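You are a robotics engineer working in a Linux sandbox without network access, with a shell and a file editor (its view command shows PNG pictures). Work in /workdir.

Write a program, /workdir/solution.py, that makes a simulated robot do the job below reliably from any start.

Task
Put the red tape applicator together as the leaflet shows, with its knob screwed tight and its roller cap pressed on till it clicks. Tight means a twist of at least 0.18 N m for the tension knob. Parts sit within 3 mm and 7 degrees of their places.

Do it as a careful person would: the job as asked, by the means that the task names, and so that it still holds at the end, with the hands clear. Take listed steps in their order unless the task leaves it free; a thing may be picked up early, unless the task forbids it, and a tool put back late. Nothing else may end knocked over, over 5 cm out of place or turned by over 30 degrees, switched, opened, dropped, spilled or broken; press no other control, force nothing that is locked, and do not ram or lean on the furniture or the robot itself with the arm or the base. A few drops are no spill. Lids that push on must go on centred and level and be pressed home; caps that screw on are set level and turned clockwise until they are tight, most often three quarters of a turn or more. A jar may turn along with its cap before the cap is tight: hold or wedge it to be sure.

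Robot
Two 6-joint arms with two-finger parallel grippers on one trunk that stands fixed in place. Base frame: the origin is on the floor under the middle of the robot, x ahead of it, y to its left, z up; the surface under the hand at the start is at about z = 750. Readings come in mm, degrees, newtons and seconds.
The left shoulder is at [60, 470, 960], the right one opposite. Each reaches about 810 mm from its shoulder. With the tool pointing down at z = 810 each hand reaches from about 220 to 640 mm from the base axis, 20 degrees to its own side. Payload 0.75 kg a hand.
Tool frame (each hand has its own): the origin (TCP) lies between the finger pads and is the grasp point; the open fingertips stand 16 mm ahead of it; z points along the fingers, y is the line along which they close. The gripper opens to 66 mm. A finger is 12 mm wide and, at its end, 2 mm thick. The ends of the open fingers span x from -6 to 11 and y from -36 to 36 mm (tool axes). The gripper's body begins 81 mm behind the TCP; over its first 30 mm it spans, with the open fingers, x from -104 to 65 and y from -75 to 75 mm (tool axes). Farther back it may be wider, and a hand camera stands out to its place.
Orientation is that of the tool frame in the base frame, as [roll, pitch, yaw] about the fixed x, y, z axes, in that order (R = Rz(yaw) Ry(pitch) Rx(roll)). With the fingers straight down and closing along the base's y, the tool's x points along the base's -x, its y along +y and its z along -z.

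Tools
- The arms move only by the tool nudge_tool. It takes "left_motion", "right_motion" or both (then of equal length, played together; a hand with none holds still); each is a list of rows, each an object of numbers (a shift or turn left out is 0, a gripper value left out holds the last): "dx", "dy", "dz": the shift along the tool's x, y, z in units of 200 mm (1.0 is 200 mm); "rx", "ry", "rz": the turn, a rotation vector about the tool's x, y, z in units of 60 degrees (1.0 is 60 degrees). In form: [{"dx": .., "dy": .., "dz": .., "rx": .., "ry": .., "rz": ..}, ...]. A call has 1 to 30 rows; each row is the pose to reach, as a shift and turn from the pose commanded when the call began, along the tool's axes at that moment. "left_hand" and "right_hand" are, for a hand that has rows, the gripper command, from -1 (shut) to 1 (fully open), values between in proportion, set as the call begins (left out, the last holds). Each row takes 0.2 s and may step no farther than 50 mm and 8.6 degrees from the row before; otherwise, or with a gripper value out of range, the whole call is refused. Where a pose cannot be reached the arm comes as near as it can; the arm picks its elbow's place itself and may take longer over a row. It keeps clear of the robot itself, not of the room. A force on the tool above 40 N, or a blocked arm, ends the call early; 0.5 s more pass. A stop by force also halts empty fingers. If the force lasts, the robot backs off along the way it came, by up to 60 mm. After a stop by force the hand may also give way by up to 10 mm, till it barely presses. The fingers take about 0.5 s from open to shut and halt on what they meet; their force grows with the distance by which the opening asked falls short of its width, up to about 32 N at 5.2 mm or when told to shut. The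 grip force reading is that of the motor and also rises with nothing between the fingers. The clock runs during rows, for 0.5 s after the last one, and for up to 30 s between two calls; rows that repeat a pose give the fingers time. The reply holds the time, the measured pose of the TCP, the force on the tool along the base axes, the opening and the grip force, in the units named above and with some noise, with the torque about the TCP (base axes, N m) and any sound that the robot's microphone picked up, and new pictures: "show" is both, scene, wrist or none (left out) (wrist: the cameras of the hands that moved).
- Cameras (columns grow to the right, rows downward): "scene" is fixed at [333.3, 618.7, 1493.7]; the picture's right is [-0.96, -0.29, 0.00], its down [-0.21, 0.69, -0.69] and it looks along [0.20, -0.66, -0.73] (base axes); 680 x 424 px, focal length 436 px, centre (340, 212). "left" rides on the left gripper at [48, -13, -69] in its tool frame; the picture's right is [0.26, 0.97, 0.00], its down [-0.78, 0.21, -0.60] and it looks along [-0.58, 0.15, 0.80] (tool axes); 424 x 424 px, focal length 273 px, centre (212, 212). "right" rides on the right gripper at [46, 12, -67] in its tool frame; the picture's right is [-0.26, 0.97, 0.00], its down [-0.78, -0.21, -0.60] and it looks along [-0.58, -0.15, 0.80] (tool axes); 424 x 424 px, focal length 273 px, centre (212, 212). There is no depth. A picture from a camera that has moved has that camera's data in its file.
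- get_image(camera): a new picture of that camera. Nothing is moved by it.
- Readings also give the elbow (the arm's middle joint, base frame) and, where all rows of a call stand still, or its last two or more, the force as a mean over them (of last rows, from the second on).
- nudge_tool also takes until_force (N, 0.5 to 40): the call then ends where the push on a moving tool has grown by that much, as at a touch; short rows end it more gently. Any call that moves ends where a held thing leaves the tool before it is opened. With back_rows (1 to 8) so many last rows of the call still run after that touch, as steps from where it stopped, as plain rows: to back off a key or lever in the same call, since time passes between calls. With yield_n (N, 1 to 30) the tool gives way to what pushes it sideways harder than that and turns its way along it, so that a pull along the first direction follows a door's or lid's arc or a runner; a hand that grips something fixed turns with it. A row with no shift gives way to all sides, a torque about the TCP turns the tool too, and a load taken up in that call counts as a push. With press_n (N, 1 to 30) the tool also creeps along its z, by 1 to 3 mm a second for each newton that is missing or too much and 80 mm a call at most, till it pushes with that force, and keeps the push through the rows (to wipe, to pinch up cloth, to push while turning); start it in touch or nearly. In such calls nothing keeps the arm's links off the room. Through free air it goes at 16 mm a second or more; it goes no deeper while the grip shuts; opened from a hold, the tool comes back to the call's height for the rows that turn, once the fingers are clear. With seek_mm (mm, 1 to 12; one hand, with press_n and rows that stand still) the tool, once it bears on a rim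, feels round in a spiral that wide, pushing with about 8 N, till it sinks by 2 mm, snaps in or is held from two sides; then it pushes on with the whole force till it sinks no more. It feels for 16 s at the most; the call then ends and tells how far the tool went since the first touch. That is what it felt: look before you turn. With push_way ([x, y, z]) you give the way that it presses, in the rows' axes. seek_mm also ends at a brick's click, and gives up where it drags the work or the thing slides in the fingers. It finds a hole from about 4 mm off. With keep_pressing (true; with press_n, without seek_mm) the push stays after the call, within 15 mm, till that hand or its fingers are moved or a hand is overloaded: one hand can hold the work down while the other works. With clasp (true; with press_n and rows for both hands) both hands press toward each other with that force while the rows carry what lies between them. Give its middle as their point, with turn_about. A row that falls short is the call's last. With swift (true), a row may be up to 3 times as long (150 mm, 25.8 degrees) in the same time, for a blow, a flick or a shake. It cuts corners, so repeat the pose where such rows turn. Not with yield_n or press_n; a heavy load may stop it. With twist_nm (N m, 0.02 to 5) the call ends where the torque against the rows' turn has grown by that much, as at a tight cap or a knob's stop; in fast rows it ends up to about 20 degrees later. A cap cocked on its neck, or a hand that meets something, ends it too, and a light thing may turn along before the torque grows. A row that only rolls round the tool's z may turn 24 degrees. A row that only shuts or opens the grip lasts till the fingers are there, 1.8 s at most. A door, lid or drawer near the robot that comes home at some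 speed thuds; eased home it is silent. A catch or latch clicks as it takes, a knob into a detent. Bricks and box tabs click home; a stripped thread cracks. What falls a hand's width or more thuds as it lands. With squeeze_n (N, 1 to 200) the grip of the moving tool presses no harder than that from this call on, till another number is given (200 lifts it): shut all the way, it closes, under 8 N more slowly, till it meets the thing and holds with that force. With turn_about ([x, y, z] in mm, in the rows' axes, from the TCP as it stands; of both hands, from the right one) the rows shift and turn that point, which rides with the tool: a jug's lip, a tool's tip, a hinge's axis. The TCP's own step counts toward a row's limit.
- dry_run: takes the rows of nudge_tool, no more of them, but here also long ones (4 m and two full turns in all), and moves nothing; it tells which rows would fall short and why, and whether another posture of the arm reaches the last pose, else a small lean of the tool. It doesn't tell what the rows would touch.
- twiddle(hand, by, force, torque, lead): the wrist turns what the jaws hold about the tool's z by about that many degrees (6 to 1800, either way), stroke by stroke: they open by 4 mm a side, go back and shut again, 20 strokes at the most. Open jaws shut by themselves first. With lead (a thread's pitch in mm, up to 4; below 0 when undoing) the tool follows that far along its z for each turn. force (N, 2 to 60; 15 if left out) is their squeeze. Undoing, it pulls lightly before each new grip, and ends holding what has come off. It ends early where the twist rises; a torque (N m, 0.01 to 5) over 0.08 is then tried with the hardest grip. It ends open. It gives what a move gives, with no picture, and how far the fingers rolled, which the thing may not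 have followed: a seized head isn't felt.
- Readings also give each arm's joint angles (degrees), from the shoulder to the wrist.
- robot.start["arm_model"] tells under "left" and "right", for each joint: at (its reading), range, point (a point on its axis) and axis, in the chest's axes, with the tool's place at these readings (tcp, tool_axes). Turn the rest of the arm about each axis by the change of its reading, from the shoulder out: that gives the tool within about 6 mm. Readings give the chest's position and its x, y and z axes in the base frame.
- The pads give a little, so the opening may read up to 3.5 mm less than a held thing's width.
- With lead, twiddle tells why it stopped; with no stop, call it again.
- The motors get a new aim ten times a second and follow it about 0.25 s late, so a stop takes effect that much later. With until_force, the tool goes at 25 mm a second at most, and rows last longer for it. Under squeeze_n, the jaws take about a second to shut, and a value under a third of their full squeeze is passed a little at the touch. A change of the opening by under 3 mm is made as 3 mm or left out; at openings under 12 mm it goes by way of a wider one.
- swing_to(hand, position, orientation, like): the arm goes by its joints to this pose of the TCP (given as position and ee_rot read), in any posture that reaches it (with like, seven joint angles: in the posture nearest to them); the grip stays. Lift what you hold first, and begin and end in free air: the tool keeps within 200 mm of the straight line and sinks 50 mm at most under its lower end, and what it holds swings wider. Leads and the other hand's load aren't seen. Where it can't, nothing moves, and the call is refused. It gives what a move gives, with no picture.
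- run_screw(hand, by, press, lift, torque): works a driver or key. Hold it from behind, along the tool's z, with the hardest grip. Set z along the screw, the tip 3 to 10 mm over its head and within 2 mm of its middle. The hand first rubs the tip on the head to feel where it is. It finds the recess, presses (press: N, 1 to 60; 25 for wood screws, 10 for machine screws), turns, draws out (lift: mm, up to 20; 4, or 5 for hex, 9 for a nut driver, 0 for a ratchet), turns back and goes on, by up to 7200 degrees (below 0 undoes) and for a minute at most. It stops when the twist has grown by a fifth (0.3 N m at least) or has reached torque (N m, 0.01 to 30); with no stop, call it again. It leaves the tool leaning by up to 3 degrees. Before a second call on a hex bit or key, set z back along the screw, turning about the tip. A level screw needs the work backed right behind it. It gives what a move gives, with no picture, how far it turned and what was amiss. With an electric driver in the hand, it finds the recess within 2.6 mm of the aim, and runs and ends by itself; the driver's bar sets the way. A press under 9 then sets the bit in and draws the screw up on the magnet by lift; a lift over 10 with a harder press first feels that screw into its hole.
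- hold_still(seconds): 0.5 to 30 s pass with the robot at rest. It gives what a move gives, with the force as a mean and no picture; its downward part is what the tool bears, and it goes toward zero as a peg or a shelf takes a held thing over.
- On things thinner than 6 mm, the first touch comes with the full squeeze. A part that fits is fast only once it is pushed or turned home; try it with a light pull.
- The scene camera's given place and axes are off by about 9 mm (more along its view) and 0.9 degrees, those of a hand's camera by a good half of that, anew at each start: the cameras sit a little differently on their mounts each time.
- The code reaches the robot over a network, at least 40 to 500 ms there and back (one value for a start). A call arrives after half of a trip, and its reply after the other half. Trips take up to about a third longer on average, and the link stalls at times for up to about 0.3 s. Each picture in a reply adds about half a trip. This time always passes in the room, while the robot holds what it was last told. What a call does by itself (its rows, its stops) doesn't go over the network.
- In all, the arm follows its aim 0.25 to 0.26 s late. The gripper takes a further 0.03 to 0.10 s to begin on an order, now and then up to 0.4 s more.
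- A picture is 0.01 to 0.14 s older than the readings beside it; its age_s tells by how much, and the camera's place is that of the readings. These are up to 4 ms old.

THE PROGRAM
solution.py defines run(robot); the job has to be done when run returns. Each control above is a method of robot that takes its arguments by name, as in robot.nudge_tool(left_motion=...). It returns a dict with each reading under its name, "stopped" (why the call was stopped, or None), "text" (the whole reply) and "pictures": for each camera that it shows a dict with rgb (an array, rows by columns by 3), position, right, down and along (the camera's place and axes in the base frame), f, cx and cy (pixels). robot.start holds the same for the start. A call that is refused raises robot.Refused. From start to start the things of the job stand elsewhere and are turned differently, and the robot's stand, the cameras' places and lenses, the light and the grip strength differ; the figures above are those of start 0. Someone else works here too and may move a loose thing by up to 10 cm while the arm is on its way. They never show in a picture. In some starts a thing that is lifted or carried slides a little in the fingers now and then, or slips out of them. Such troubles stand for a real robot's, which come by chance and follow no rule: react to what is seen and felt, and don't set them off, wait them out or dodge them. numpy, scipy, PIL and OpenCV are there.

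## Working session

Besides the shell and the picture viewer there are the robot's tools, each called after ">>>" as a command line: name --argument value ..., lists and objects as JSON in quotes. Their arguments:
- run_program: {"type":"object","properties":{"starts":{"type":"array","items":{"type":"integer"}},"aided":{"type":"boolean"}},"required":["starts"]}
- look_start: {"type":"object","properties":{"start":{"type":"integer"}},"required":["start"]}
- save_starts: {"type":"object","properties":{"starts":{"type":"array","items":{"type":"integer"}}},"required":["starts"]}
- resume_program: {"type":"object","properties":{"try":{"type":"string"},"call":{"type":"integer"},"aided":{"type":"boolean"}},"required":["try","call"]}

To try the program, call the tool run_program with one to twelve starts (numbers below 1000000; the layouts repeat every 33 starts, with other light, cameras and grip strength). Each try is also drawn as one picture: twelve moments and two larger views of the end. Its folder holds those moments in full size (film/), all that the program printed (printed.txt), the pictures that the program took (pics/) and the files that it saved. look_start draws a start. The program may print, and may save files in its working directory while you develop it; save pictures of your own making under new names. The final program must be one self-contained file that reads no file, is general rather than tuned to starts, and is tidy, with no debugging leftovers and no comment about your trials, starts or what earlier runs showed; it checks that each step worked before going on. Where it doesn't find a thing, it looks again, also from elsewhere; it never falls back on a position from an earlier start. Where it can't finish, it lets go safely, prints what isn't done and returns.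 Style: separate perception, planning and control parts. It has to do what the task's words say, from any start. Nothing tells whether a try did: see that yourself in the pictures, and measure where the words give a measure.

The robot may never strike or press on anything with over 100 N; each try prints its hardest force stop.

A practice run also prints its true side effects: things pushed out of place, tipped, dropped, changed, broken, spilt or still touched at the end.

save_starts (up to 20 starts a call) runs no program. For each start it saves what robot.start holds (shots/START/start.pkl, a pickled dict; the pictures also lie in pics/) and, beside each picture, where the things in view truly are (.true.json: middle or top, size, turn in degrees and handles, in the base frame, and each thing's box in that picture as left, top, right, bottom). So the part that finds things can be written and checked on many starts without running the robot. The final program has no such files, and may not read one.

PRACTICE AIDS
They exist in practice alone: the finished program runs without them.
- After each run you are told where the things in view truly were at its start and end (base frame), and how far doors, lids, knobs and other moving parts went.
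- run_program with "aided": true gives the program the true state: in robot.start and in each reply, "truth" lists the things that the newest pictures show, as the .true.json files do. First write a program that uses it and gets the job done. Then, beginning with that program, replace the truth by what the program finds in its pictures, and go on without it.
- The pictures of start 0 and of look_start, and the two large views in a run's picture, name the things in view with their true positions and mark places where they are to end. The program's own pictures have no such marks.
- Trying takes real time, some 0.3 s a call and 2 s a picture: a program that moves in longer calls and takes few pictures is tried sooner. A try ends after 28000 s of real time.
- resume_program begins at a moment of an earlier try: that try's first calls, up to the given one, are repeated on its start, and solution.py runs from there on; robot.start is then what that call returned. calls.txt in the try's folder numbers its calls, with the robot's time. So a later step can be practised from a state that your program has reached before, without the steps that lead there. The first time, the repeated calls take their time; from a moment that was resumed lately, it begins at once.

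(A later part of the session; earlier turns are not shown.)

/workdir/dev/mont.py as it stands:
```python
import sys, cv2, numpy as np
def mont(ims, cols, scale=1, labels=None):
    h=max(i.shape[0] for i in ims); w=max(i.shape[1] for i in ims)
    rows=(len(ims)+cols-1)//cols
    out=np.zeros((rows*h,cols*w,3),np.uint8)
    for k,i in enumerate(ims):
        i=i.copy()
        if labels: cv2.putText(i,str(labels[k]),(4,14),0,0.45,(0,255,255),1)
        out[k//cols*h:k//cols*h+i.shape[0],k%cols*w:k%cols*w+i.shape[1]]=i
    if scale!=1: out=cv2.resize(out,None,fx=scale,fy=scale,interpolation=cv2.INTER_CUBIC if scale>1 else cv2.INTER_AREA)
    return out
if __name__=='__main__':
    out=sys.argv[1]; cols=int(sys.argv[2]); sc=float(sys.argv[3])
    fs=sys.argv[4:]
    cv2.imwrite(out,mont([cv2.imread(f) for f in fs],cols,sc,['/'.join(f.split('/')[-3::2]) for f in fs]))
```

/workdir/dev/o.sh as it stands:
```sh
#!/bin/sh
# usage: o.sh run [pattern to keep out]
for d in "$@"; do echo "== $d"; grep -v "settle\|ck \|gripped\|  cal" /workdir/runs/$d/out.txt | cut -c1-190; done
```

```bash
cd /workdir; dev/o.sh 018_start0 | grep -v "in hand\|   turn\|seen \|tight" | head -150
```

```text
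== 018_start0
44 survey frame=[589.2 -29.6] ring=[391.5 72.4] cap=[566.8 -328.7] grip=[610.2 -171.7] tape=[390.9 284.7] hub=[608.8 207.2] holder=[564.7 -251.4] bar=[564.7 -251.4] roller=[422.7 -206.3] kno
44 MOUNT ring
44 frame to [390.0 10.0] -90.00 (ring collar)
44  take ring left tilt 0.00 price 0.46 [391.5 72.4 758.0]
59   set down [-1.4 -0.0 0.6]
62  take collar left tilt 7.00 price 2.61 [439.0 17.6 758.0]
74   set down [0.8 0.9 0.2]
78  take frame right tilt 35.00 price 9.76 [589.2 -29.6 758.0]
80   frame [588.8 -29.4 758.0] [-0.1 -0.1 75.7] 16 1.00 0.96 T[590 -32 758 y76 t0]
82   search frame [589.2 -29.6 758.0] [588.7 -30.0 758.4]
82  take frame right tilt 35.00 price 9.73 [588.7 -30.0 758.0]
84   frame [588.9 -29.4 758.1] [-0.1 -0.1 75.7] 19 1.00 0.99 T[590 -32 758 y76 t0]
86   search frame [588.7 -30.0 758.0] [589.0 -29.4 758.1]
86  take frame right tilt 35.00 price 9.75 [589.0 -29.4 758.0]
88   frame [588.6 -29.3 757.8] [-0.1 0.1 75.7] 0 0.00 1.00 T[590 -32 758 y76 t0]
90   search frame [589.0 -29.4 758.0] [588.5 -29.8 758.6]
90  take frame right tilt 35.00 price 9.72 [588.5 -29.8 758.0]
92   frame [588.7 -29.4 758.3] [-0.1 0.0 75.6] 0 0.00 1.00 T[590 -32 758 y76 t0]
94   search frame [588.5 -29.8 758.0] [589.0 -29.6 757.8]
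94 SETBACK the frame is not where it was seen
94 MOUNT ring
94 frame to [390.0 10.0] -90.00 ()
94  take frame right tilt 35.00 price 9.75 [589.0 -29.6 758.0]
96   frame [588.9 -29.5 757.9] [-0.1 -0.1 75.7] 19 1.00 0.98 T[590 -32 758 y76 t0]
98   search frame [589.0 -29.6 758.0] [588.6 -29.6 758.2]
98  take frame right tilt 35.00 price 9.74 [588.6 -29.6 758.0]
100   frame [588.6 -29.4 758.1] [-0.1 0.0 75.6] 0 0.00 0.96 T[590 -32 758 y76 t0]
102   search frame [588.6 -29.6 758.0] [588.9 -29.5 758.2]
102  take frame right tilt 35.00 price 9.75 [588.9 -29.5 758.0]
104   frame [588.6 -29.5 758.0] [-0.0 0.1 75.6] 0 0.00 0.98 T[590 -32 758 y76 t0]
106   search frame [588.9 -29.5 758.0] [588.8 -29.6 758.3]
106  take frame right tilt 35.00 price 9.74 [588.8 -29.6 758.0]
108   frame [588.9 -29.5 758.0] [-0.2 0.0 75.7] 0 0.00 0.98 T[590 -32 758 y76 t0]
110   search frame [588.8 -29.6 758.0] [589.0 -29.6 758.3]
110 SETBACK the frame is not where it was seen
110 MOUNT ring
110 frame to [390.0 10.0] -90.00 ()
110  take frame right tilt 35.00 price 9.75 [589.0 -29.6 758.0]
112   frame [588.6 -29.3 758.1] [-0.1 0.0 75.6] 0 0.00 1.00 T[590 -32 758 y76 t0]
114   search frame [589.0 -29.6 758.0] [588.8 -29.8 758.4]
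114  take frame right tilt 35.00 price 9.73 [588.8 -29.8 758.0]
116   frame [588.6 -29.5 758.3] [-0.1 0.0 75.7] 0 0.00 0.98 T[590 -32 758 y76 t0]
118   search frame [588.8 -29.8 758.0] [588.6 -29.7 758.3]
118  take frame right tilt 35.00 price 9.73 [588.6 -29.7 758.0]
120   frame [588.7 -29.1 758.2] [-0.1 -0.1 75.7] 24 1.00 0.98 T[590 -32 758 y76 t0]
136   set down [2.1 0.7 -0.4]
140  take frame left tilt 14.00 price 7.23 [412.1 10.7 758.0]
142   frame [412.3 9.9 758.0] [-0.2 -0.1 90.2] 112 0.96 0.94 T[414 8 758 y90 t0]
154   set down [-3.1 -2.8 0.2]
159   search frame [386.9 7.2 758.0] [384.9 6.7 758.1]
173  take ring left tilt 0.00 price 0.00 [398.6 140.0 758.0]
185   frame [384.9 7.0 758.1] [0.1 -0.1 -92.2] 153 0.95 0.91 T[387 3 758 y-92 t0]
193    feel [0.0 0.0] [-1.0 -0.5 -4.4] (0.20 0.90 3.20)
194   seated [-1.2 -0.5 0.5] (-0.30 -0.10 6.50)
200   frame [383.3 6.9 758.2] [0.1 0.1 -91.7] 294 0.96 0.94 T[386 3 758 y-92 t0]
200   after [-0.4 -0.5 2.4 1.1 -2.8 0.5] 54 0.85 0.88 T[375 29 761 y33 t0] T[386 3 758 y-92 t0]
200 MOUNT hub
200  take hub left tilt 14.00 price 3.20 [608.8 207.2 758.0]
213   frame [383.5 6.2 758.7] [0.0 -0.1 -91.1] 70 0.87 0.91 T[386 3 758 y-92 t0]
221    feel [0.0 0.0] [-1.4 0.7 -7.2] (-0.10 1.50 3.50)
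222   seated [0.5 0.2 -0.3] (-2.40 2.40 4.60)
227   frame [383.6 7.2 758.0] [0.1 0.1 -91.9] 188 0.96 0.93 T[386 3 758 y-92 t0]
227   after [-0.6 0.3 1.6 0.2 -0.1 1.0] 67 0.99 0.97 T[376 30 769 y-91 t0] T[386 3 758 y-92 t0]
227 MOUNT tape
227  take tape left tilt 0.00 price 0.01 [390.9 284.7 758.0]
236   frame [383.8 7.6 758.4] [-0.0 0.0 -91.9] 45 0.93 0.95 T[386 3 758 y-92 t0]
245    feel [0.0 0.0] [-1.0 -1.3 -3.6] (0.50 -0.90 2.10)
246   seated [0.0 0.1 0.4] (0.90 -0.80 2.60)
252   frame [383.5 7.2 758.1] [0.1 0.0 -91.9] 164 0.97 0.92 T[386 3 758 y-92 t0]
252   after [-0.2 -0.8 0.0 0.2 -1.3 0.9] 136 1.00 1.00 T[374 30 772 y-11 t0] T[386 3 758 y-92 t0]
252 MOUNT collar
252  take collar left tilt 0.00 price 0.00 [440.8 180.9 758.0]
262   frame [383.4 7.6 758.2] [0.1 0.1 -91.9] 100 0.95 0.92 T[386 3 758 y-92 t0]
269    feel [0.0 0.0] [-1.0 -1.0 -4.7] (-0.50 -0.10 2.90)
270   seated [0.1 0.3 0.7] (1.70 -1.60 5.60)
275   frame [383.1 7.5 758.0] [0.1 0.0 -91.8] 161 0.96 0.91 T[386 4 758 y-92 t0]
275   after [-0.8 -0.4 1.5 0.2 -0.6 0.9] 89 0.97 0.95 T[374 30 822 y-75 t0] T[386 4 758 y-92 t0]
275 MOUNT knob
275  take knob left tilt 0.00 price 3.64 [483.7 67.9 758.0]
287   frame [383.2 7.2 758.2] [0.2 -0.1 -91.8] 78 0.92 0.84 T[386 4 758 y-92 t0]
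295    feel [0.0 0.0] [-0.6 0.2 -3.9] (1.30 -2.30 4.90)
300    knob [-0.4 -1.3 0.6] 0.45 0.90 0.84 T[375 30 837 y96 t0] T[385 4 758 y-93 t0]
311    knob [-1.5 -0.6 0.6] -1.43 0.85 0.82 T[376 29 836 y-176 t0] T[386 2 758 y-93 t0]
320    knob [-2.0 -0.3 0.3] 1.85 0.88 0.84 T[376 29 835 y-53 t0] T[386 2 758 y-93 t0]
330    knob [-1.6 -0.7 0.5] -0.44 0.86 0.83 T[377 28 834 y64 t0] T[387 1 758 y-93 t0]
340    knob [-1.4 -0.6 0.3] -0.36 0.87 0.82 T[376 27 833 y-176 t0] T[386 0 758 y-95 t0]
350    knob [-1.5 -0.6 0.6] -0.80 0.83 0.81 T[376 27 832 y-84 t0] T[385 0 758 y-95 t0]
359    knob [-1.7 -0.6 0.4] -0.01 0.85 0.81 T[377 25 832 y34 t0] T[386 -1 758 y-95 t0]
367    knob [-2.7 -0.1 0.3] 2.67 0.87 0.80 T[376 24 831 y157 t0] T[385 -3 758 y-96 t0]
378    knob [0.6 0.4 0.7] -0.97 0.85 0.80 T[376 24 831 y98 t0] T[385 -2 758 y-96 t0]
426   frame [382.8 7.4 758.1] [-0.1 0.0 -92.3] 254 0.04 0.03 T[377 -7 758 y-115 t0]
429   search frame [382.9 7.0 758.0] None
432   search frame [424.0 -16.7 758.0] None
435   search frame [422.6 143.3 758.0] None
438   search frame [425.4 -176.7 758.0] [374.7 -4.6 755.4]
438   after [-0.0 0.0 0.0 0.0 0.0 0.0] 0 0.00 0.00 T[377 21 830 y-168 t0] T[377 -7 758 y-115 t0]
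438 MOUNT roller
438  take roller right tilt 0.00 price 0.00 [422.7 -206.3 758.0]
448   frame [375.0 -4.5 757.2] [-0.4 -0.4 -114.6] 166 0.94 0.89 T[377 -7 758 y-115 t0]
456    feel [0.0 0.0] [-0.0 -0.6 -5.8] (0.50 2.10 3.10)
457   seated [0.6 0.5 0.4] (-1.20 0.00 6.20)
462   frame [375.6 -4.2 757.4] [-0.1 -0.4 -114.5] 216 0.93 0.91 T[377 -7 758 y-115 t0]
462   after [0.3 -0.2 1.1 -0.2 -0.6 0.8] 42 0.95 0.96 T[363 -64 761 y-161 t0] T[377 -7 758 y-115 t0]
462 MOUNT cap
462  take cap right tilt 0.00 price 0.00 [566.8 -328.7 758.0]
476   frame [375.5 -4.3 757.8] [-0.2 -0.3 -114.4] 196 0.94 0.89 T[377 -7 758 y-115 t0]
480    feel [0.0 0.0] [0.5 0.2 -6.3] (-0.90 -0.50 3.80)
481   press [0.0 0.0 2.1] (2.00 2.60 6.00)
482   press [-0.1 -0.1 0.9] (1.70 0.40 9.60)
483    heard snap
483   press [0.1 0.1 0.8] (1.00 0.80 11.90)
488   frame [375.9 -3.2 757.9] [0.2 -0.4 -114.4] 209 0.94 0.90 T[378 -6 758 y-115 t0]
488   after [0.1 -0.1 1.6 0.0 0.0 -0.0] 31 0.97 0.97 T[364 -63 815 y38 t0] T[378 -6 758 y-115 t0]
488 MOUNT bar
488  take bar right tilt 7.00 price 1.73 [564.7 -251.4 761.0]
500   frame [375.9 -3.6 757.7] [-0.1 -0.4 -114.4] 152 0.95 0.90 T[378 -6 758 y-115 t0]
509    feel [0.0 0.0] [-1.8 -0.0 -5.4] (0.90 -0.20 4.00)
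510   seated [0.1 0.1 -2.0] (-0.60 -2.50 3.00)
515   frame [375.7 -3.8 758.0] [0.0 -0.4 -114.4] 166 0.92 0.90 T[378 -6 758 y-115 t0]
515   after [-0.3 0.2 -3.3 -0.9 1.1 -2.1] 29 0.90 0.67 T[387 -89 761 y-115 t4] T[378 -6 758 y-115 t0]
515 MOUNT grip
515  take grip right tilt 21.00 price 3.32 [610.2 -171.7 758.0]
527   frame [375.6 -3.5 758.0] [0.2 -0.3 -114.3] 146 0.99 0.94 T[378 -6 758 y-115 t0]
535    feel [0.0 0.0] [1.0 -0.4 -3.4] (1.60 2.20 3.80)
536   seated [1.2 1.6 2.7] (1.10 1.30 3.50)
541   frame [376.3 -3.4 758.0] [-0.0 -0.1 -114.3] 27 0.93 0.94 T[378 -7 758 y-114 t0]
541   after [3.2 -0.6 -1.5 1.0 -1.2 0.4] 69 0.96 0.97 T[433 -7 780 y-114 t0] T[378 -7 758 y-114 t0]
542 end t 1245.50
```

View /workdir/runs/018_start0/film.png

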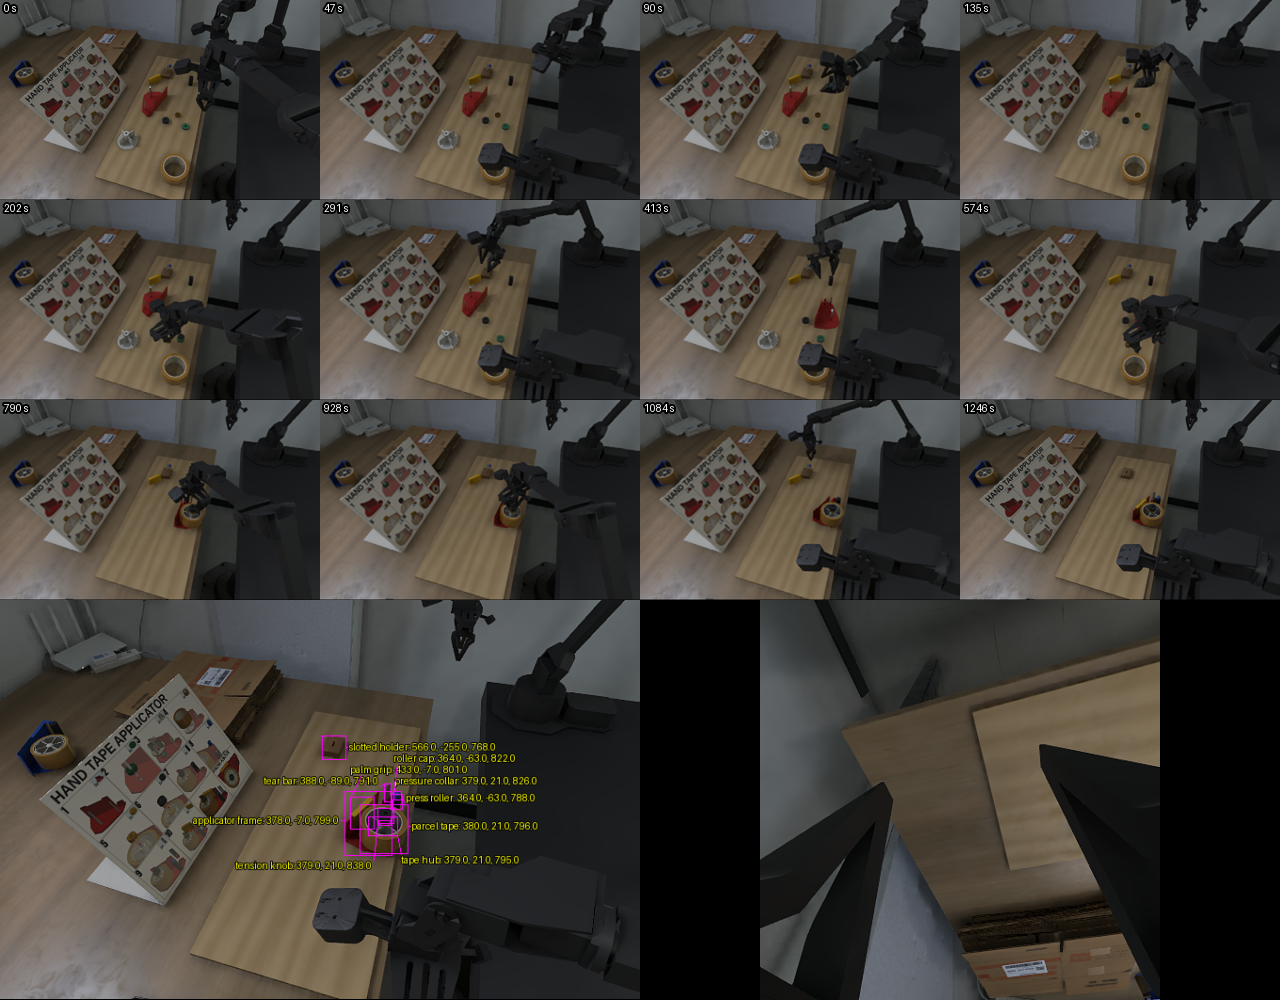

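```bash
cd /workdir && dev/o.sh 018_start0 | grep "   turn\|tight\|stopped" | cut -c1-100| tail -64; dev/o.sh 018_start3 | grep -v "in hand\|   turn\|seen \|tight" | tail -75 | head -32; python3 dev/mont.py v/m.png 3 1 runs/018_start0/fit_541_*.jpg runs/018_start0/fit_515_bar.jpg runs/018_start0/fit_527_*.jpg runs/018_start0/fit_088_frame.jpg
```

```text
296    turn 0 -134.66 0.16 [372.8 33.3 837.0] (0.90 -2.80 5.40)
307    turn 0.40 -134.36 0.17 [374.6 31.5 836.7] (6.10 -8.90 8.00)
316    turn 1.15 -134.48 0.12 [375.8 30.7 834.8] (5.90 -7.80 9.40)
326    turn 1.81 -134.48 0.14 [375.9 30.6 835.4] (3.30 -3.00 8.10)
336    turn 2.49 -134.72 0.10 [375.4 29.6 833.3] (-0.50 -0.30 7.10)
346    turn 3.15 -134.19 0.14 [375.1 29.4 831.8] (0.00 1.60 7.70)
355    turn 3.90 -134.63 0.09 [375.9 28.1 831.1] (5.90 -8.70 8.70)
363    turn 4.57 -134.42 0.11 [376.7 26.4 831.2] (-0.60 3.40 5.30)
374    turn 5.24 79.78 0.17 [373.0 26.3 829.4] (-8.40 10.90 4.80)
383    tight 101.54 0.02 [373.7 25.9 831.1] (1.30 -4.00 14.60)
384    tight 93.23 0.01 [373.6 25.8 831.0] (2.20 -3.70 13.20)
385    tight 85.44 0.00 [373.7 25.6 831.0] (2.40 -2.70 14.30)
386    tight 77.22 -0.01 [373.8 25.7 830.8] (0.00 -1.70 13.90)
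387    tight 69.47 0.03 [373.7 25.8 830.7] (-6.00 9.20 11.10)
388    tight 61.41 -0.06 [373.6 25.8 830.8] (-8.50 10.30 11.50)
389    tight 53.21 0.07 [373.7 25.8 830.8] (-3.90 3.90 11.10)
390    tight 45.33 -0.01 [373.9 25.8 830.7] (2.90 -5.00 15.00)
391    tight 37.10 -0.04 [374.1 25.8 830.6] (-0.80 0.70 12.00)
392    tight 29.06 0.00 [374.0 26.0 830.6] (-7.80 10.60 8.80)
393    tight 21.06 0.00 [374.2 25.8 830.6] (3.20 -5.80 12.70)
394    tight 13.02 -0.04 [374.3 25.9 830.6] (3.50 -5.80 11.90)
395    tight 5.55 0.02 [374.5 26.0 830.5] (2.70 -5.90 12.80)
396    tight -2.89 -0.01 [374.7 26.0 830.5] (-3.90 4.70 9.50)
397    tight -10.78 -0.01 [375.1 26.3 830.2] (-6.40 9.70 9.10)
398    tight -19.04 -0.04 [375.2 26.3 830.2] (-0.80 2.40 9.30)
399    tight -26.92 0.00 [375.4 26.4 830.1] (-5.90 10.10 9.10)
400    tight -35.00 -0.01 [375.7 26.3 829.9] (-7.40 9.40 9.30)
401    tight -42.97 -0.06 [375.8 26.2 829.8] (-1.60 2.90 10.20)
402    tight -51.00 -0.03 [376.1 26.1 829.7] (-2.30 2.70 10.20)
403    tight -58.79 -0.07 [376.1 26.1 829.7] (-4.20 5.10 8.00)
404    tight -66.82 -0.02 [376.2 25.9 829.7] (-1.70 3.50 9.40)
405    tight -75.13 -0.04 [376.5 25.8 829.7] (-2.00 2.60 8.70)
406    tight -82.82 -0.02 [376.7 25.7 829.6] (4.30 -7.40 11.40)
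407    tight -90.84 0.00 [376.8 25.6 829.6] (-3.10 2.40 7.90)
408    tight -98.76 0.02 [376.9 25.5 829.4] (4.80 -7.20 12.20)
409    tight -107.04 0.01 [377.0 25.3 829.4] (2.50 -5.00 10.70)
410    tight -114.78 0.09 [376.7 25.1 829.3] (-5.90 8.20 7.40)
411    tight -122.46 0.20 [376.6 25.0 829.3] (-5.10 7.50 7.90)
412    tight -125.71 0.22 [376.7 24.9 829.2] (3.80 -6.10 9.40)
413    tight -128.40 0.21 [376.4 25.0 829.2] (-5.10 6.40 9.20)
414    tight -131.37 0.28 [376.4 24.9 829.2] (-4.70 4.70 7.90)
415    tight -134.26 0.22 [376.2 24.9 829.2] (-6.10 6.50 10.10)
416    tight -137.26 0.24 [376.1 24.8 829.4] (-5.00 5.30 12.00)
417    tight -140.13 0.34 [376.6 24.1 829.2] (1.80 -2.90 13.30)
418    tight -143.26 0.29 [377.0 23.3 829.1] (4.20 -7.40 13.80)
419    tight -146.04 0.23 [376.8 23.1 829.1] (-2.30 1.40 12.00)
420    tight -149.11 0.34 [376.6 23.0 829.1] (-4.20 5.10 13.80)
421    tight -152.24 0.36 [376.6 22.9 829.0] (-4.30 4.00 14.80)
371   frame [424.1 -60.9 757.8] [0.0 -0.0 -9.4] 146 0.12 0.09 T[375 -24 758 y-100 t0]
373   search frame [424.3 -60.6 758.0] None
375   search frame [436.6 -130.7 758.0] None
378   search frame [438.0 29.3 758.0] None
381   search frame [276.6 -129.3 758.0] None
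384   search frame [278.0 30.7 758.0] None
387   search frame [435.2 -290.7 758.0] None
390   search frame [439.4 189.3 758.0] None
393   search frame [275.2 -289.3 758.0] None
396   search frame [279.4 190.7 758.0] None
398   search frame [440.8 349.3 758.0] None
400   search frame [280.8 350.7 758.0] None
400 SETBACK the frame is not to be seen
400 MOUNT roller
400 frame to [320.0 -30.0] -90.00 ()
401  take frame right tilt 0.00 price 0.67 [424.3 -60.6 758.0]
403   frame [423.8 -60.6 758.2] [0.0 -0.0 -8.9] 144 0.12 0.11 T[375 -24 758 y-100 t0]
405   search frame [424.3 -60.6 758.0] None
407   search frame [436.6 -130.7 758.0] None
410   search frame [438.0 29.3 758.0] None
413   search frame [276.6 -129.3 758.0] None
416   search frame [278.0 30.7 758.0] None
419   search frame [435.2 -290.7 758.0] None
422   search frame [439.4 189.3 758.0] None
425   search frame [275.2 -289.3 758.0] None
428   search frame [279.4 190.7 758.0] None
430   search frame [440.8 349.3 758.0] None
432   search frame [280.8 350.7 758.0] None
432 SETBACK the frame is not to be seen
432 MOUNT roller
432 frame to [320.0 -30.0] -90.00 ()
433  take frame right tilt 0.00 price 0.67 [424.3 -60.6 758.0]
```

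View /workdir/v/m.png

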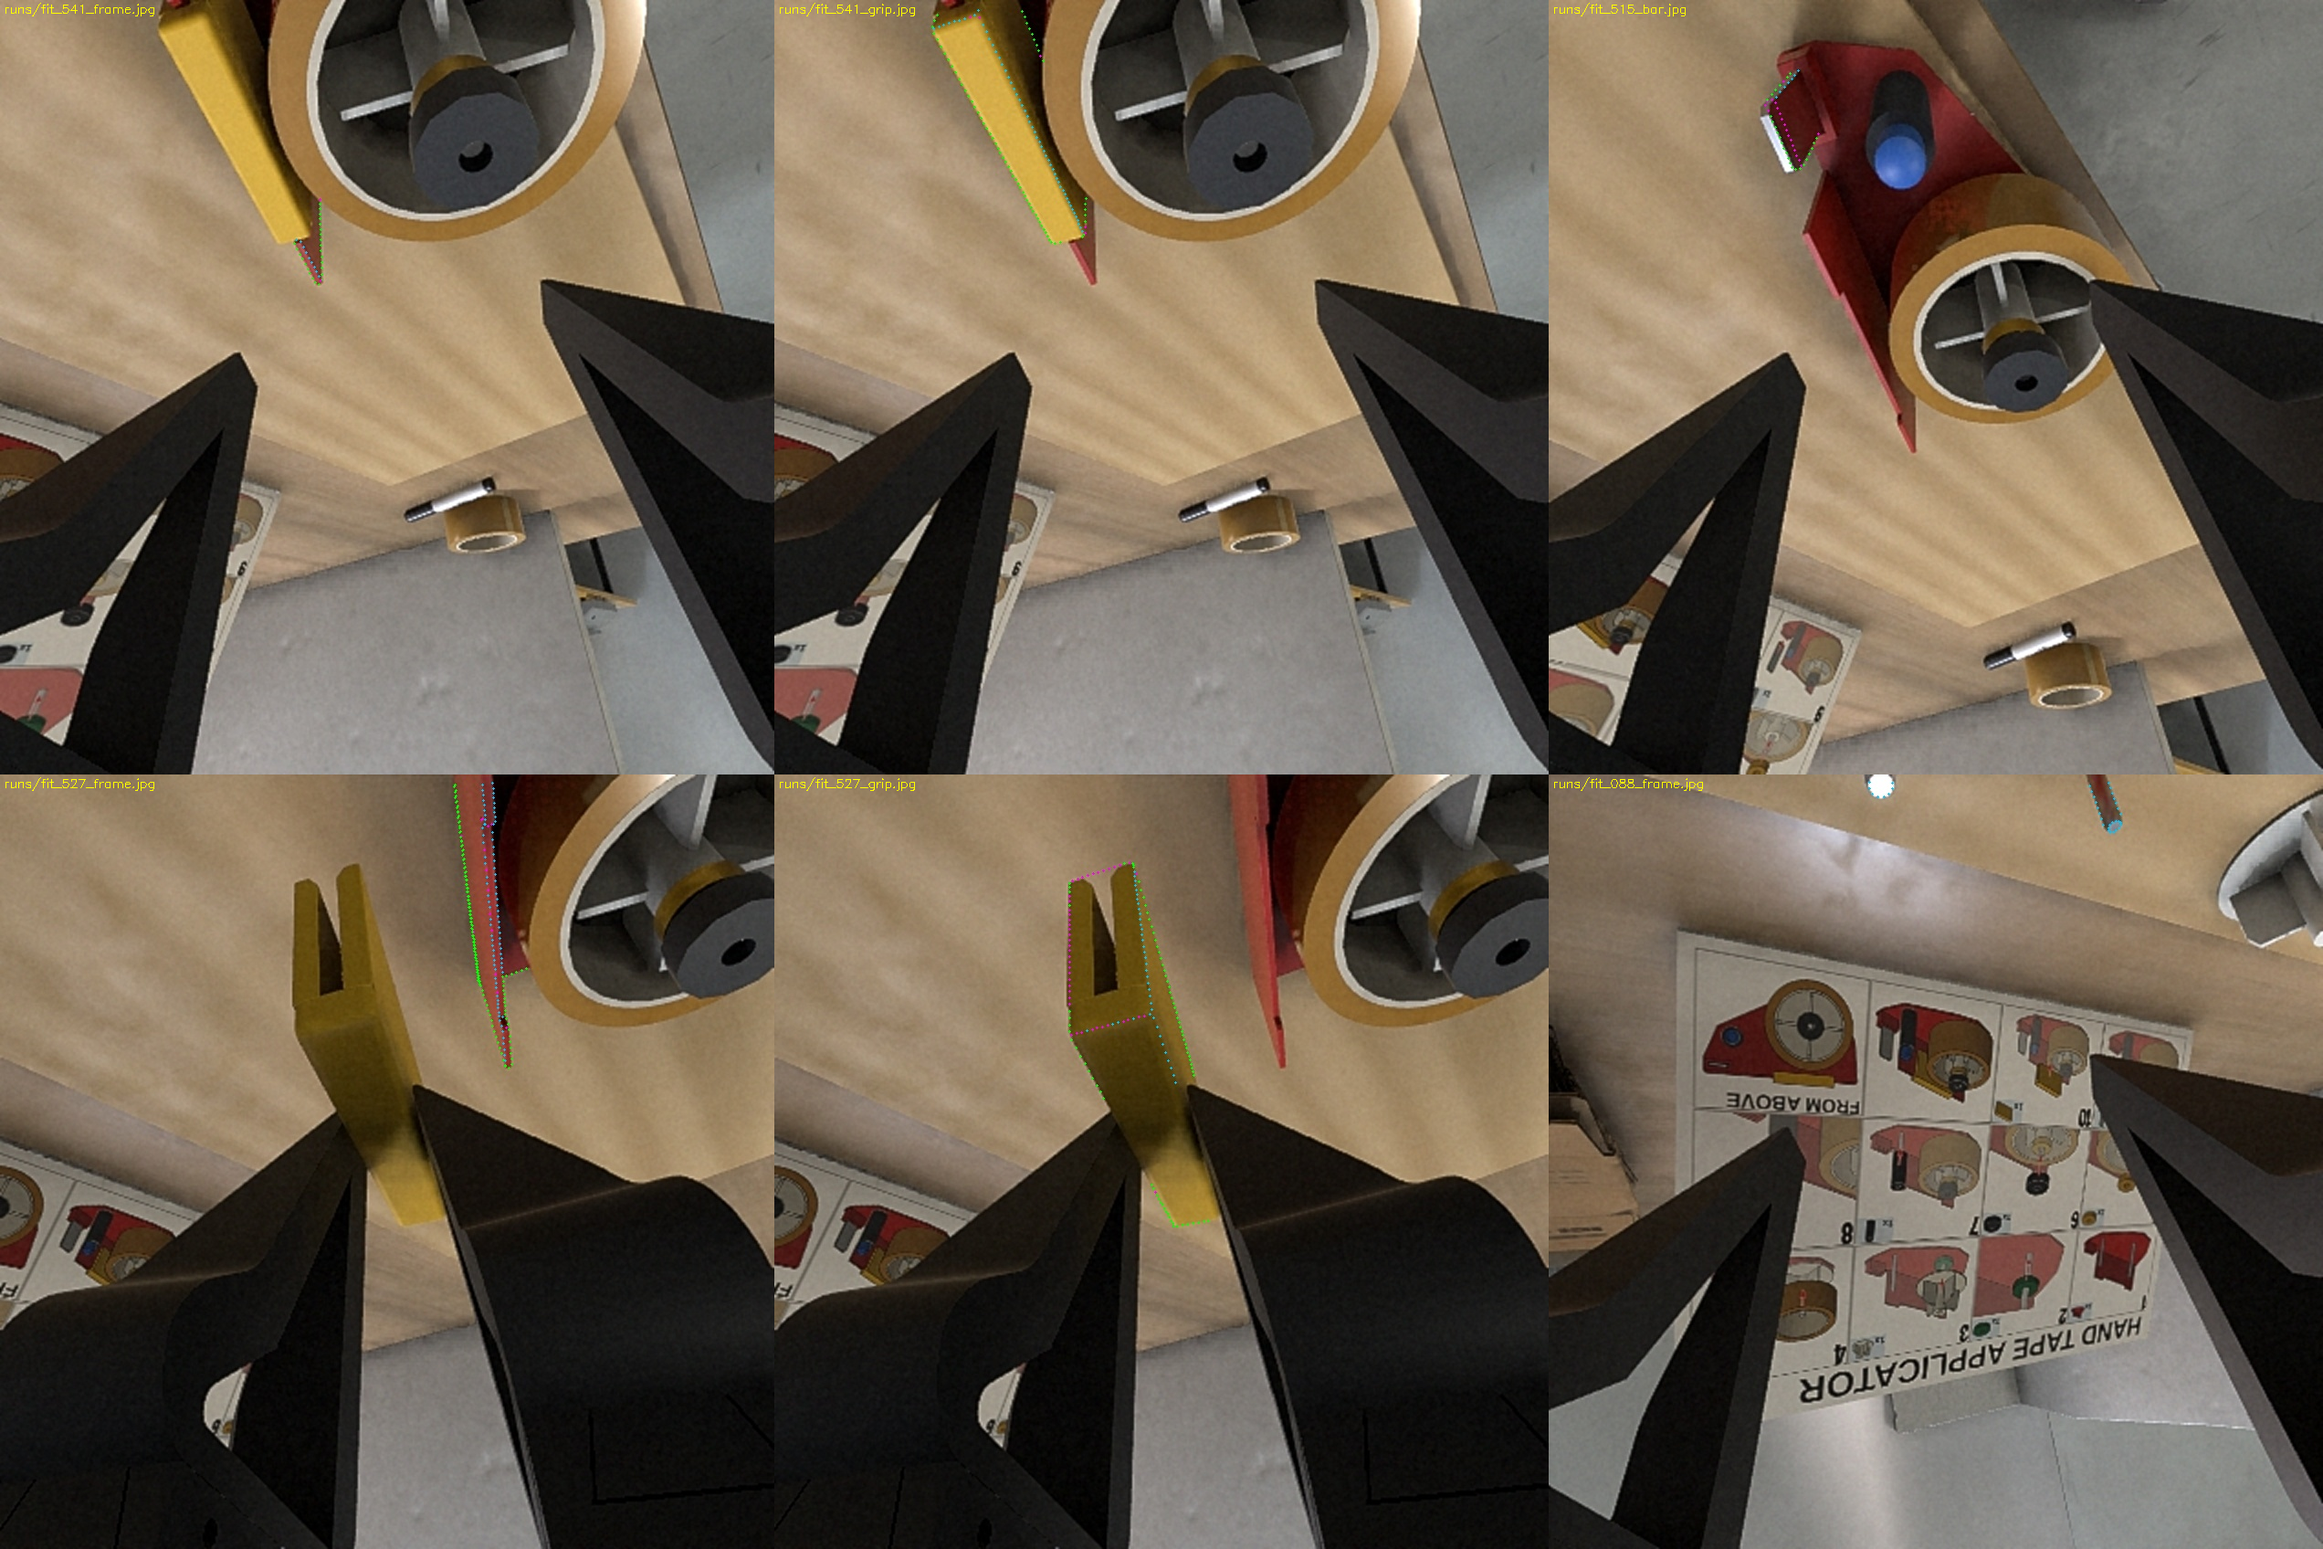

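```bash
cd /workdir && dev/o.sh 018_start3 | grep -v "in hand\|seen " | awk '$1<372' | cut -c1-150 | awk 'NR<45 || /MOUNT|search|frame|knob|after/ || $1>300' | tail -95
```

```text
49   frame [399.3 25.1 757.8] [0.0 0.2 -90.1] 275 0.99 0.96 T[396 24 758 y-90 t0]
58   set down [-0.1 -1.1 0.2]
64   search frame [379.9 -1.1 758.0] [380.3 -2.0 757.9]
75  take ring left tilt 0.00 price 0.00 [253.4 228.4 758.0]
85   frame [380.0 -1.5 758.0] [-0.1 0.1 -90.4] 161 0.93 0.88 T[378 -3 758 y-90 t0]
89    feel [0.0 0.0] [0.4 -0.6 -4.7] (1.50 -1.50 3.60)
90   seated [-0.0 -0.8 0.6] (0.60 0.80 4.90)
96   frame [380.2 -2.8 758.0] [-0.0 -0.0 -90.3] 216 0.99 0.95 T[378 -4 758 y-90 t0]
96   after [0.7 -0.5 2.5 0.8 -0.8 1.1] 73 1.00 1.00 T[367 21 761 y-56 t0] T[378 -4 758 y-90 t0]
96 MOUNT hub
96  take hub left tilt 0.00 price 0.02 [403.1 199.8 758.0]
107   frame [380.2 -3.1 758.1] [0.1 -0.1 -90.1] 64 1.00 0.91 T[378 -4 758 y-90 t0]
116    feel [0.0 0.0] [2.4 2.0 0.2] (2.00 -3.10 10.60)
117    feel [0.0 0.0] [-0.6 0.4 -2.9] (9.80 -14.20 0.10)
118   seated [0.9 -2.3 1.0] (-0.10 -0.70 5.10)
123   frame [381.1 -4.1 757.9] [-0.0 0.2 -89.8] 199 0.97 0.93 T[379 -5 758 y-90 t0]
123   after [-0.2 -0.6 1.2 0.1 -0.0 0.3] 100 0.99 0.94 T[367 21 769 y-89 t0] T[379 -5 758 y-90 t0]
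123 MOUNT tape
123  take tape left tilt 0.00 price 0.02 [347.0 361.1 758.0]
133   frame [381.3 -4.2 758.0] [0.1 -0.0 -89.8] 141 0.98 0.96 T[379 -5 758 y-90 t0]
139    feel [0.0 0.0] [0.4 0.3 -5.5] (1.50 -1.90 2.90)
140   seated [0.0 -1.4 1.4] (1.10 -1.70 4.80)
146   frame [381.3 -4.4 757.9] [-0.0 0.2 -89.8] 121 0.96 0.92 T[379 -5 758 y-90 t0]
146   after [0.9 1.5 0.6 0.7 0.0 -0.4] 128 0.99 1.00 T[369 20 772 y-10 t0] T[379 -5 758 y-90 t0]
146 MOUNT collar
146  take collar left tilt 0.00 price 0.12 [286.9 77.5 758.0]
156   frame [381.4 -4.1 758.2] [0.0 0.1 -89.8] 93 0.92 0.90 T[379 -5 758 y-90 t0]
164    feel [0.0 0.0] [0.2 -0.7 -5.9] (1.10 -0.10 3.30)
165   seated [0.3 -0.2 -0.2] (1.90 -1.30 5.30)
170   frame [381.2 -4.5 758.1] [0.0 0.1 -89.7] 169 0.96 0.93 T[379 -5 758 y-90 t0]
170   after [0.3 -0.6 1.0 -0.4 -0.3 0.1] 82 0.95 0.88 T[367 20 822 y-33 t0] T[379 -5 758 y-90 t0]
170 MOUNT knob
170  take knob left tilt 21.00 price 6.96 [516.0 18.6 758.0]
183   set down [0.3 -0.8 -0.1]
186  take knob left tilt 0.00 price 0.09 [400.3 139.2 758.0]
198   frame [381.2 -4.5 757.9] [-0.1 0.3 -89.7] 78 0.91 0.89 T[379 -5 758 y-90 t0]
203    feel [0.0 0.0] [-0.0 0.1 -3.8] (2.00 -1.20 8.20)
204    turn 0 -134.64 0.14 [369.9 19.8 837.1] (-1.60 3.10 4.70)
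208    knob [-0.5 -0.3 0.2] -0.18 0.92 0.83 T[367 20 837 y6 t0] T[378 -6 758 y-91 t0]
212    turn 0.40 -134.78 0.14 [370.5 18.4 836.3] (0.70 -1.30 6.30)
216    knob [-0.9 -0.5 0.2] 2.20 0.92 0.82 T[368 18 836 y129 t0] T[379 -8 758 y-91 t0]
225    knob [-0.6 -0.5 0.6] -0.53 0.92 0.80 T[368 17 835 y-114 t0] T[379 -9 758 y-91 t0]
237    knob [-0.4 -0.5 0.5] -0.02 0.88 0.79 T[368 15 834 y7 t0] T[379 -11 758 y-91 t0]
245    knob [-0.9 -0.1 0.4] 1.31 0.95 0.84 T[369 14 834 y128 t0] T[379 -13 758 y-92 t0]
253    knob [-1.2 -0.4 0.4] -0.57 0.84 0.77 T[369 12 833 y-114 t0] T[379 -14 758 y-92 t0]
262    knob [-1.3 -0.3 0.5] -0.05 0.85 0.77 T[369 10 832 y6 t0] T[378 -17 758 y-94 t0]
270    knob [-1.5 0.1 0.4] 2.66 0.75 0.73 T[369 6 831 y129 t0] T[377 -21 758 y-97 t0]
279    knob [-0.0 -0.3 0.5] -0.31 0.87 0.78 T[369 6 831 y10 t0] T[377 -21 758 y-97 t0]
301    tight -25.73 0.03 [372.0 4.9 830.5] (2.30 -1.80 12.70)
302    tight -33.74 0.01 [372.3 4.8 830.4] (1.30 -1.30 10.30)
303    tight -41.56 0.01 [372.4 4.7 830.4] (-7.10 12.90 9.20)
304    tight -49.55 -0.01 [372.7 4.5 830.4] (-5.80 7.50 6.90)
305    tight -57.65 0.04 [372.6 4.4 830.4] (-4.00 6.10 8.50)
306    tight -65.47 0.03 [372.7 4.2 830.4] (-4.50 7.10 8.70)
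307    tight -73.75 0.03 [372.6 4.2 830.4] (-4.20 7.80 8.90)
308    tight -81.55 0.00 [372.7 4.1 830.4] (-4.70 6.90 10.70)
309    tight -89.45 0.02 [372.7 3.9 830.4] (-3.50 6.40 8.70)
310    tight -97.61 0.03 [372.8 3.8 830.4] (-3.30 6.10 9.20)
311    tight -105.70 0.00 [372.9 3.6 829.9] (-1.80 3.20 7.10)
312    tight -113.41 0.02 [372.9 3.4 829.8] (-2.00 3.10 7.10)
313    tight -121.57 0.09 [372.0 3.7 829.9] (1.50 -2.30 9.80)
314    tight -129.49 0.16 [372.0 3.6 829.8] (2.60 -2.90 13.10)
315    tight -132.14 0.20 [372.1 3.6 829.7] (6.80 -8.20 12.90)
316    tight -135.49 0.17 [371.8 3.7 829.5] (4.30 -6.20 12.90)
317    tight -138.27 0.24 [371.8 3.6 829.4] (3.20 -5.00 11.90)
318    tight -141.23 0.26 [372.0 3.5 829.4] (3.90 -4.50 12.20)
319    tight -144.33 0.29 [372.1 3.4 829.3] (3.40 -5.20 13.40)
320    tight -146.94 0.32 [372.2 3.3 829.1] (3.90 -4.80 14.30)
321    tight -150.23 0.33 [372.3 3.1 829.0] (3.70 -6.10 14.90)
322    tight -153.01 0.40 [372.2 3.1 829.0] (-2.40 2.80 12.50)
327   frame [380.1 -9.4 759.0] [0.2 -0.1 -100.7] 291 0.60 0.56 T[375 -24 758 y-100 t0]
331   search frame [381.6 -4.6 758.0] None
334   search frame [438.0 29.3 758.0] None
336   search frame [278.0 30.7 758.0] [424.3 -60.6 765.4]
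336   after [0.5 0.6 -0.7 -0.1 -0.1 -2.2] 32 0.00 0.05 T[368 3 830 y118 t0] T[375 -24 758 y-100 t0]
336 MOUNT roller
336 frame to [320.0 -30.0] -90.00 ()
337  take frame right tilt 0.00 price 0.67 [424.3 -60.6 758.0]
339   frame [425.0 -60.8 757.7] [-0.0 -0.0 -9.4] 144 0.11 0.10 T[375 -24 758 y-100 t0]
341   search frame [424.3 -60.6 758.0] None
343   search frame [436.6 -130.7 758.0] None
346   search frame [438.0 29.3 758.0] None
349   search frame [276.6 -129.3 758.0] None
352   search frame [278.0 30.7 758.0] None
355   search frame [435.2 -290.7 758.0] None
358   search frame [439.4 189.3 758.0] None
361   search frame [275.2 -289.3 758.0] None
364   search frame [279.4 190.7 758.0] None
366   search frame [440.8 349.3 758.0] None
368   search frame [280.8 350.7 758.0] None
368 SETBACK the frame is not to be seen
368 MOUNT roller
368 frame to [320.0 -30.0] -90.00 ()
369  take frame right tilt 0.00 price 0.67 [424.3 -60.6 758.0]
371   frame [424.1 -60.9 757.8] [0.0 -0.0 -9.4] 146 0.12 0.09 T[375 -24 758 y-100 t0]
```

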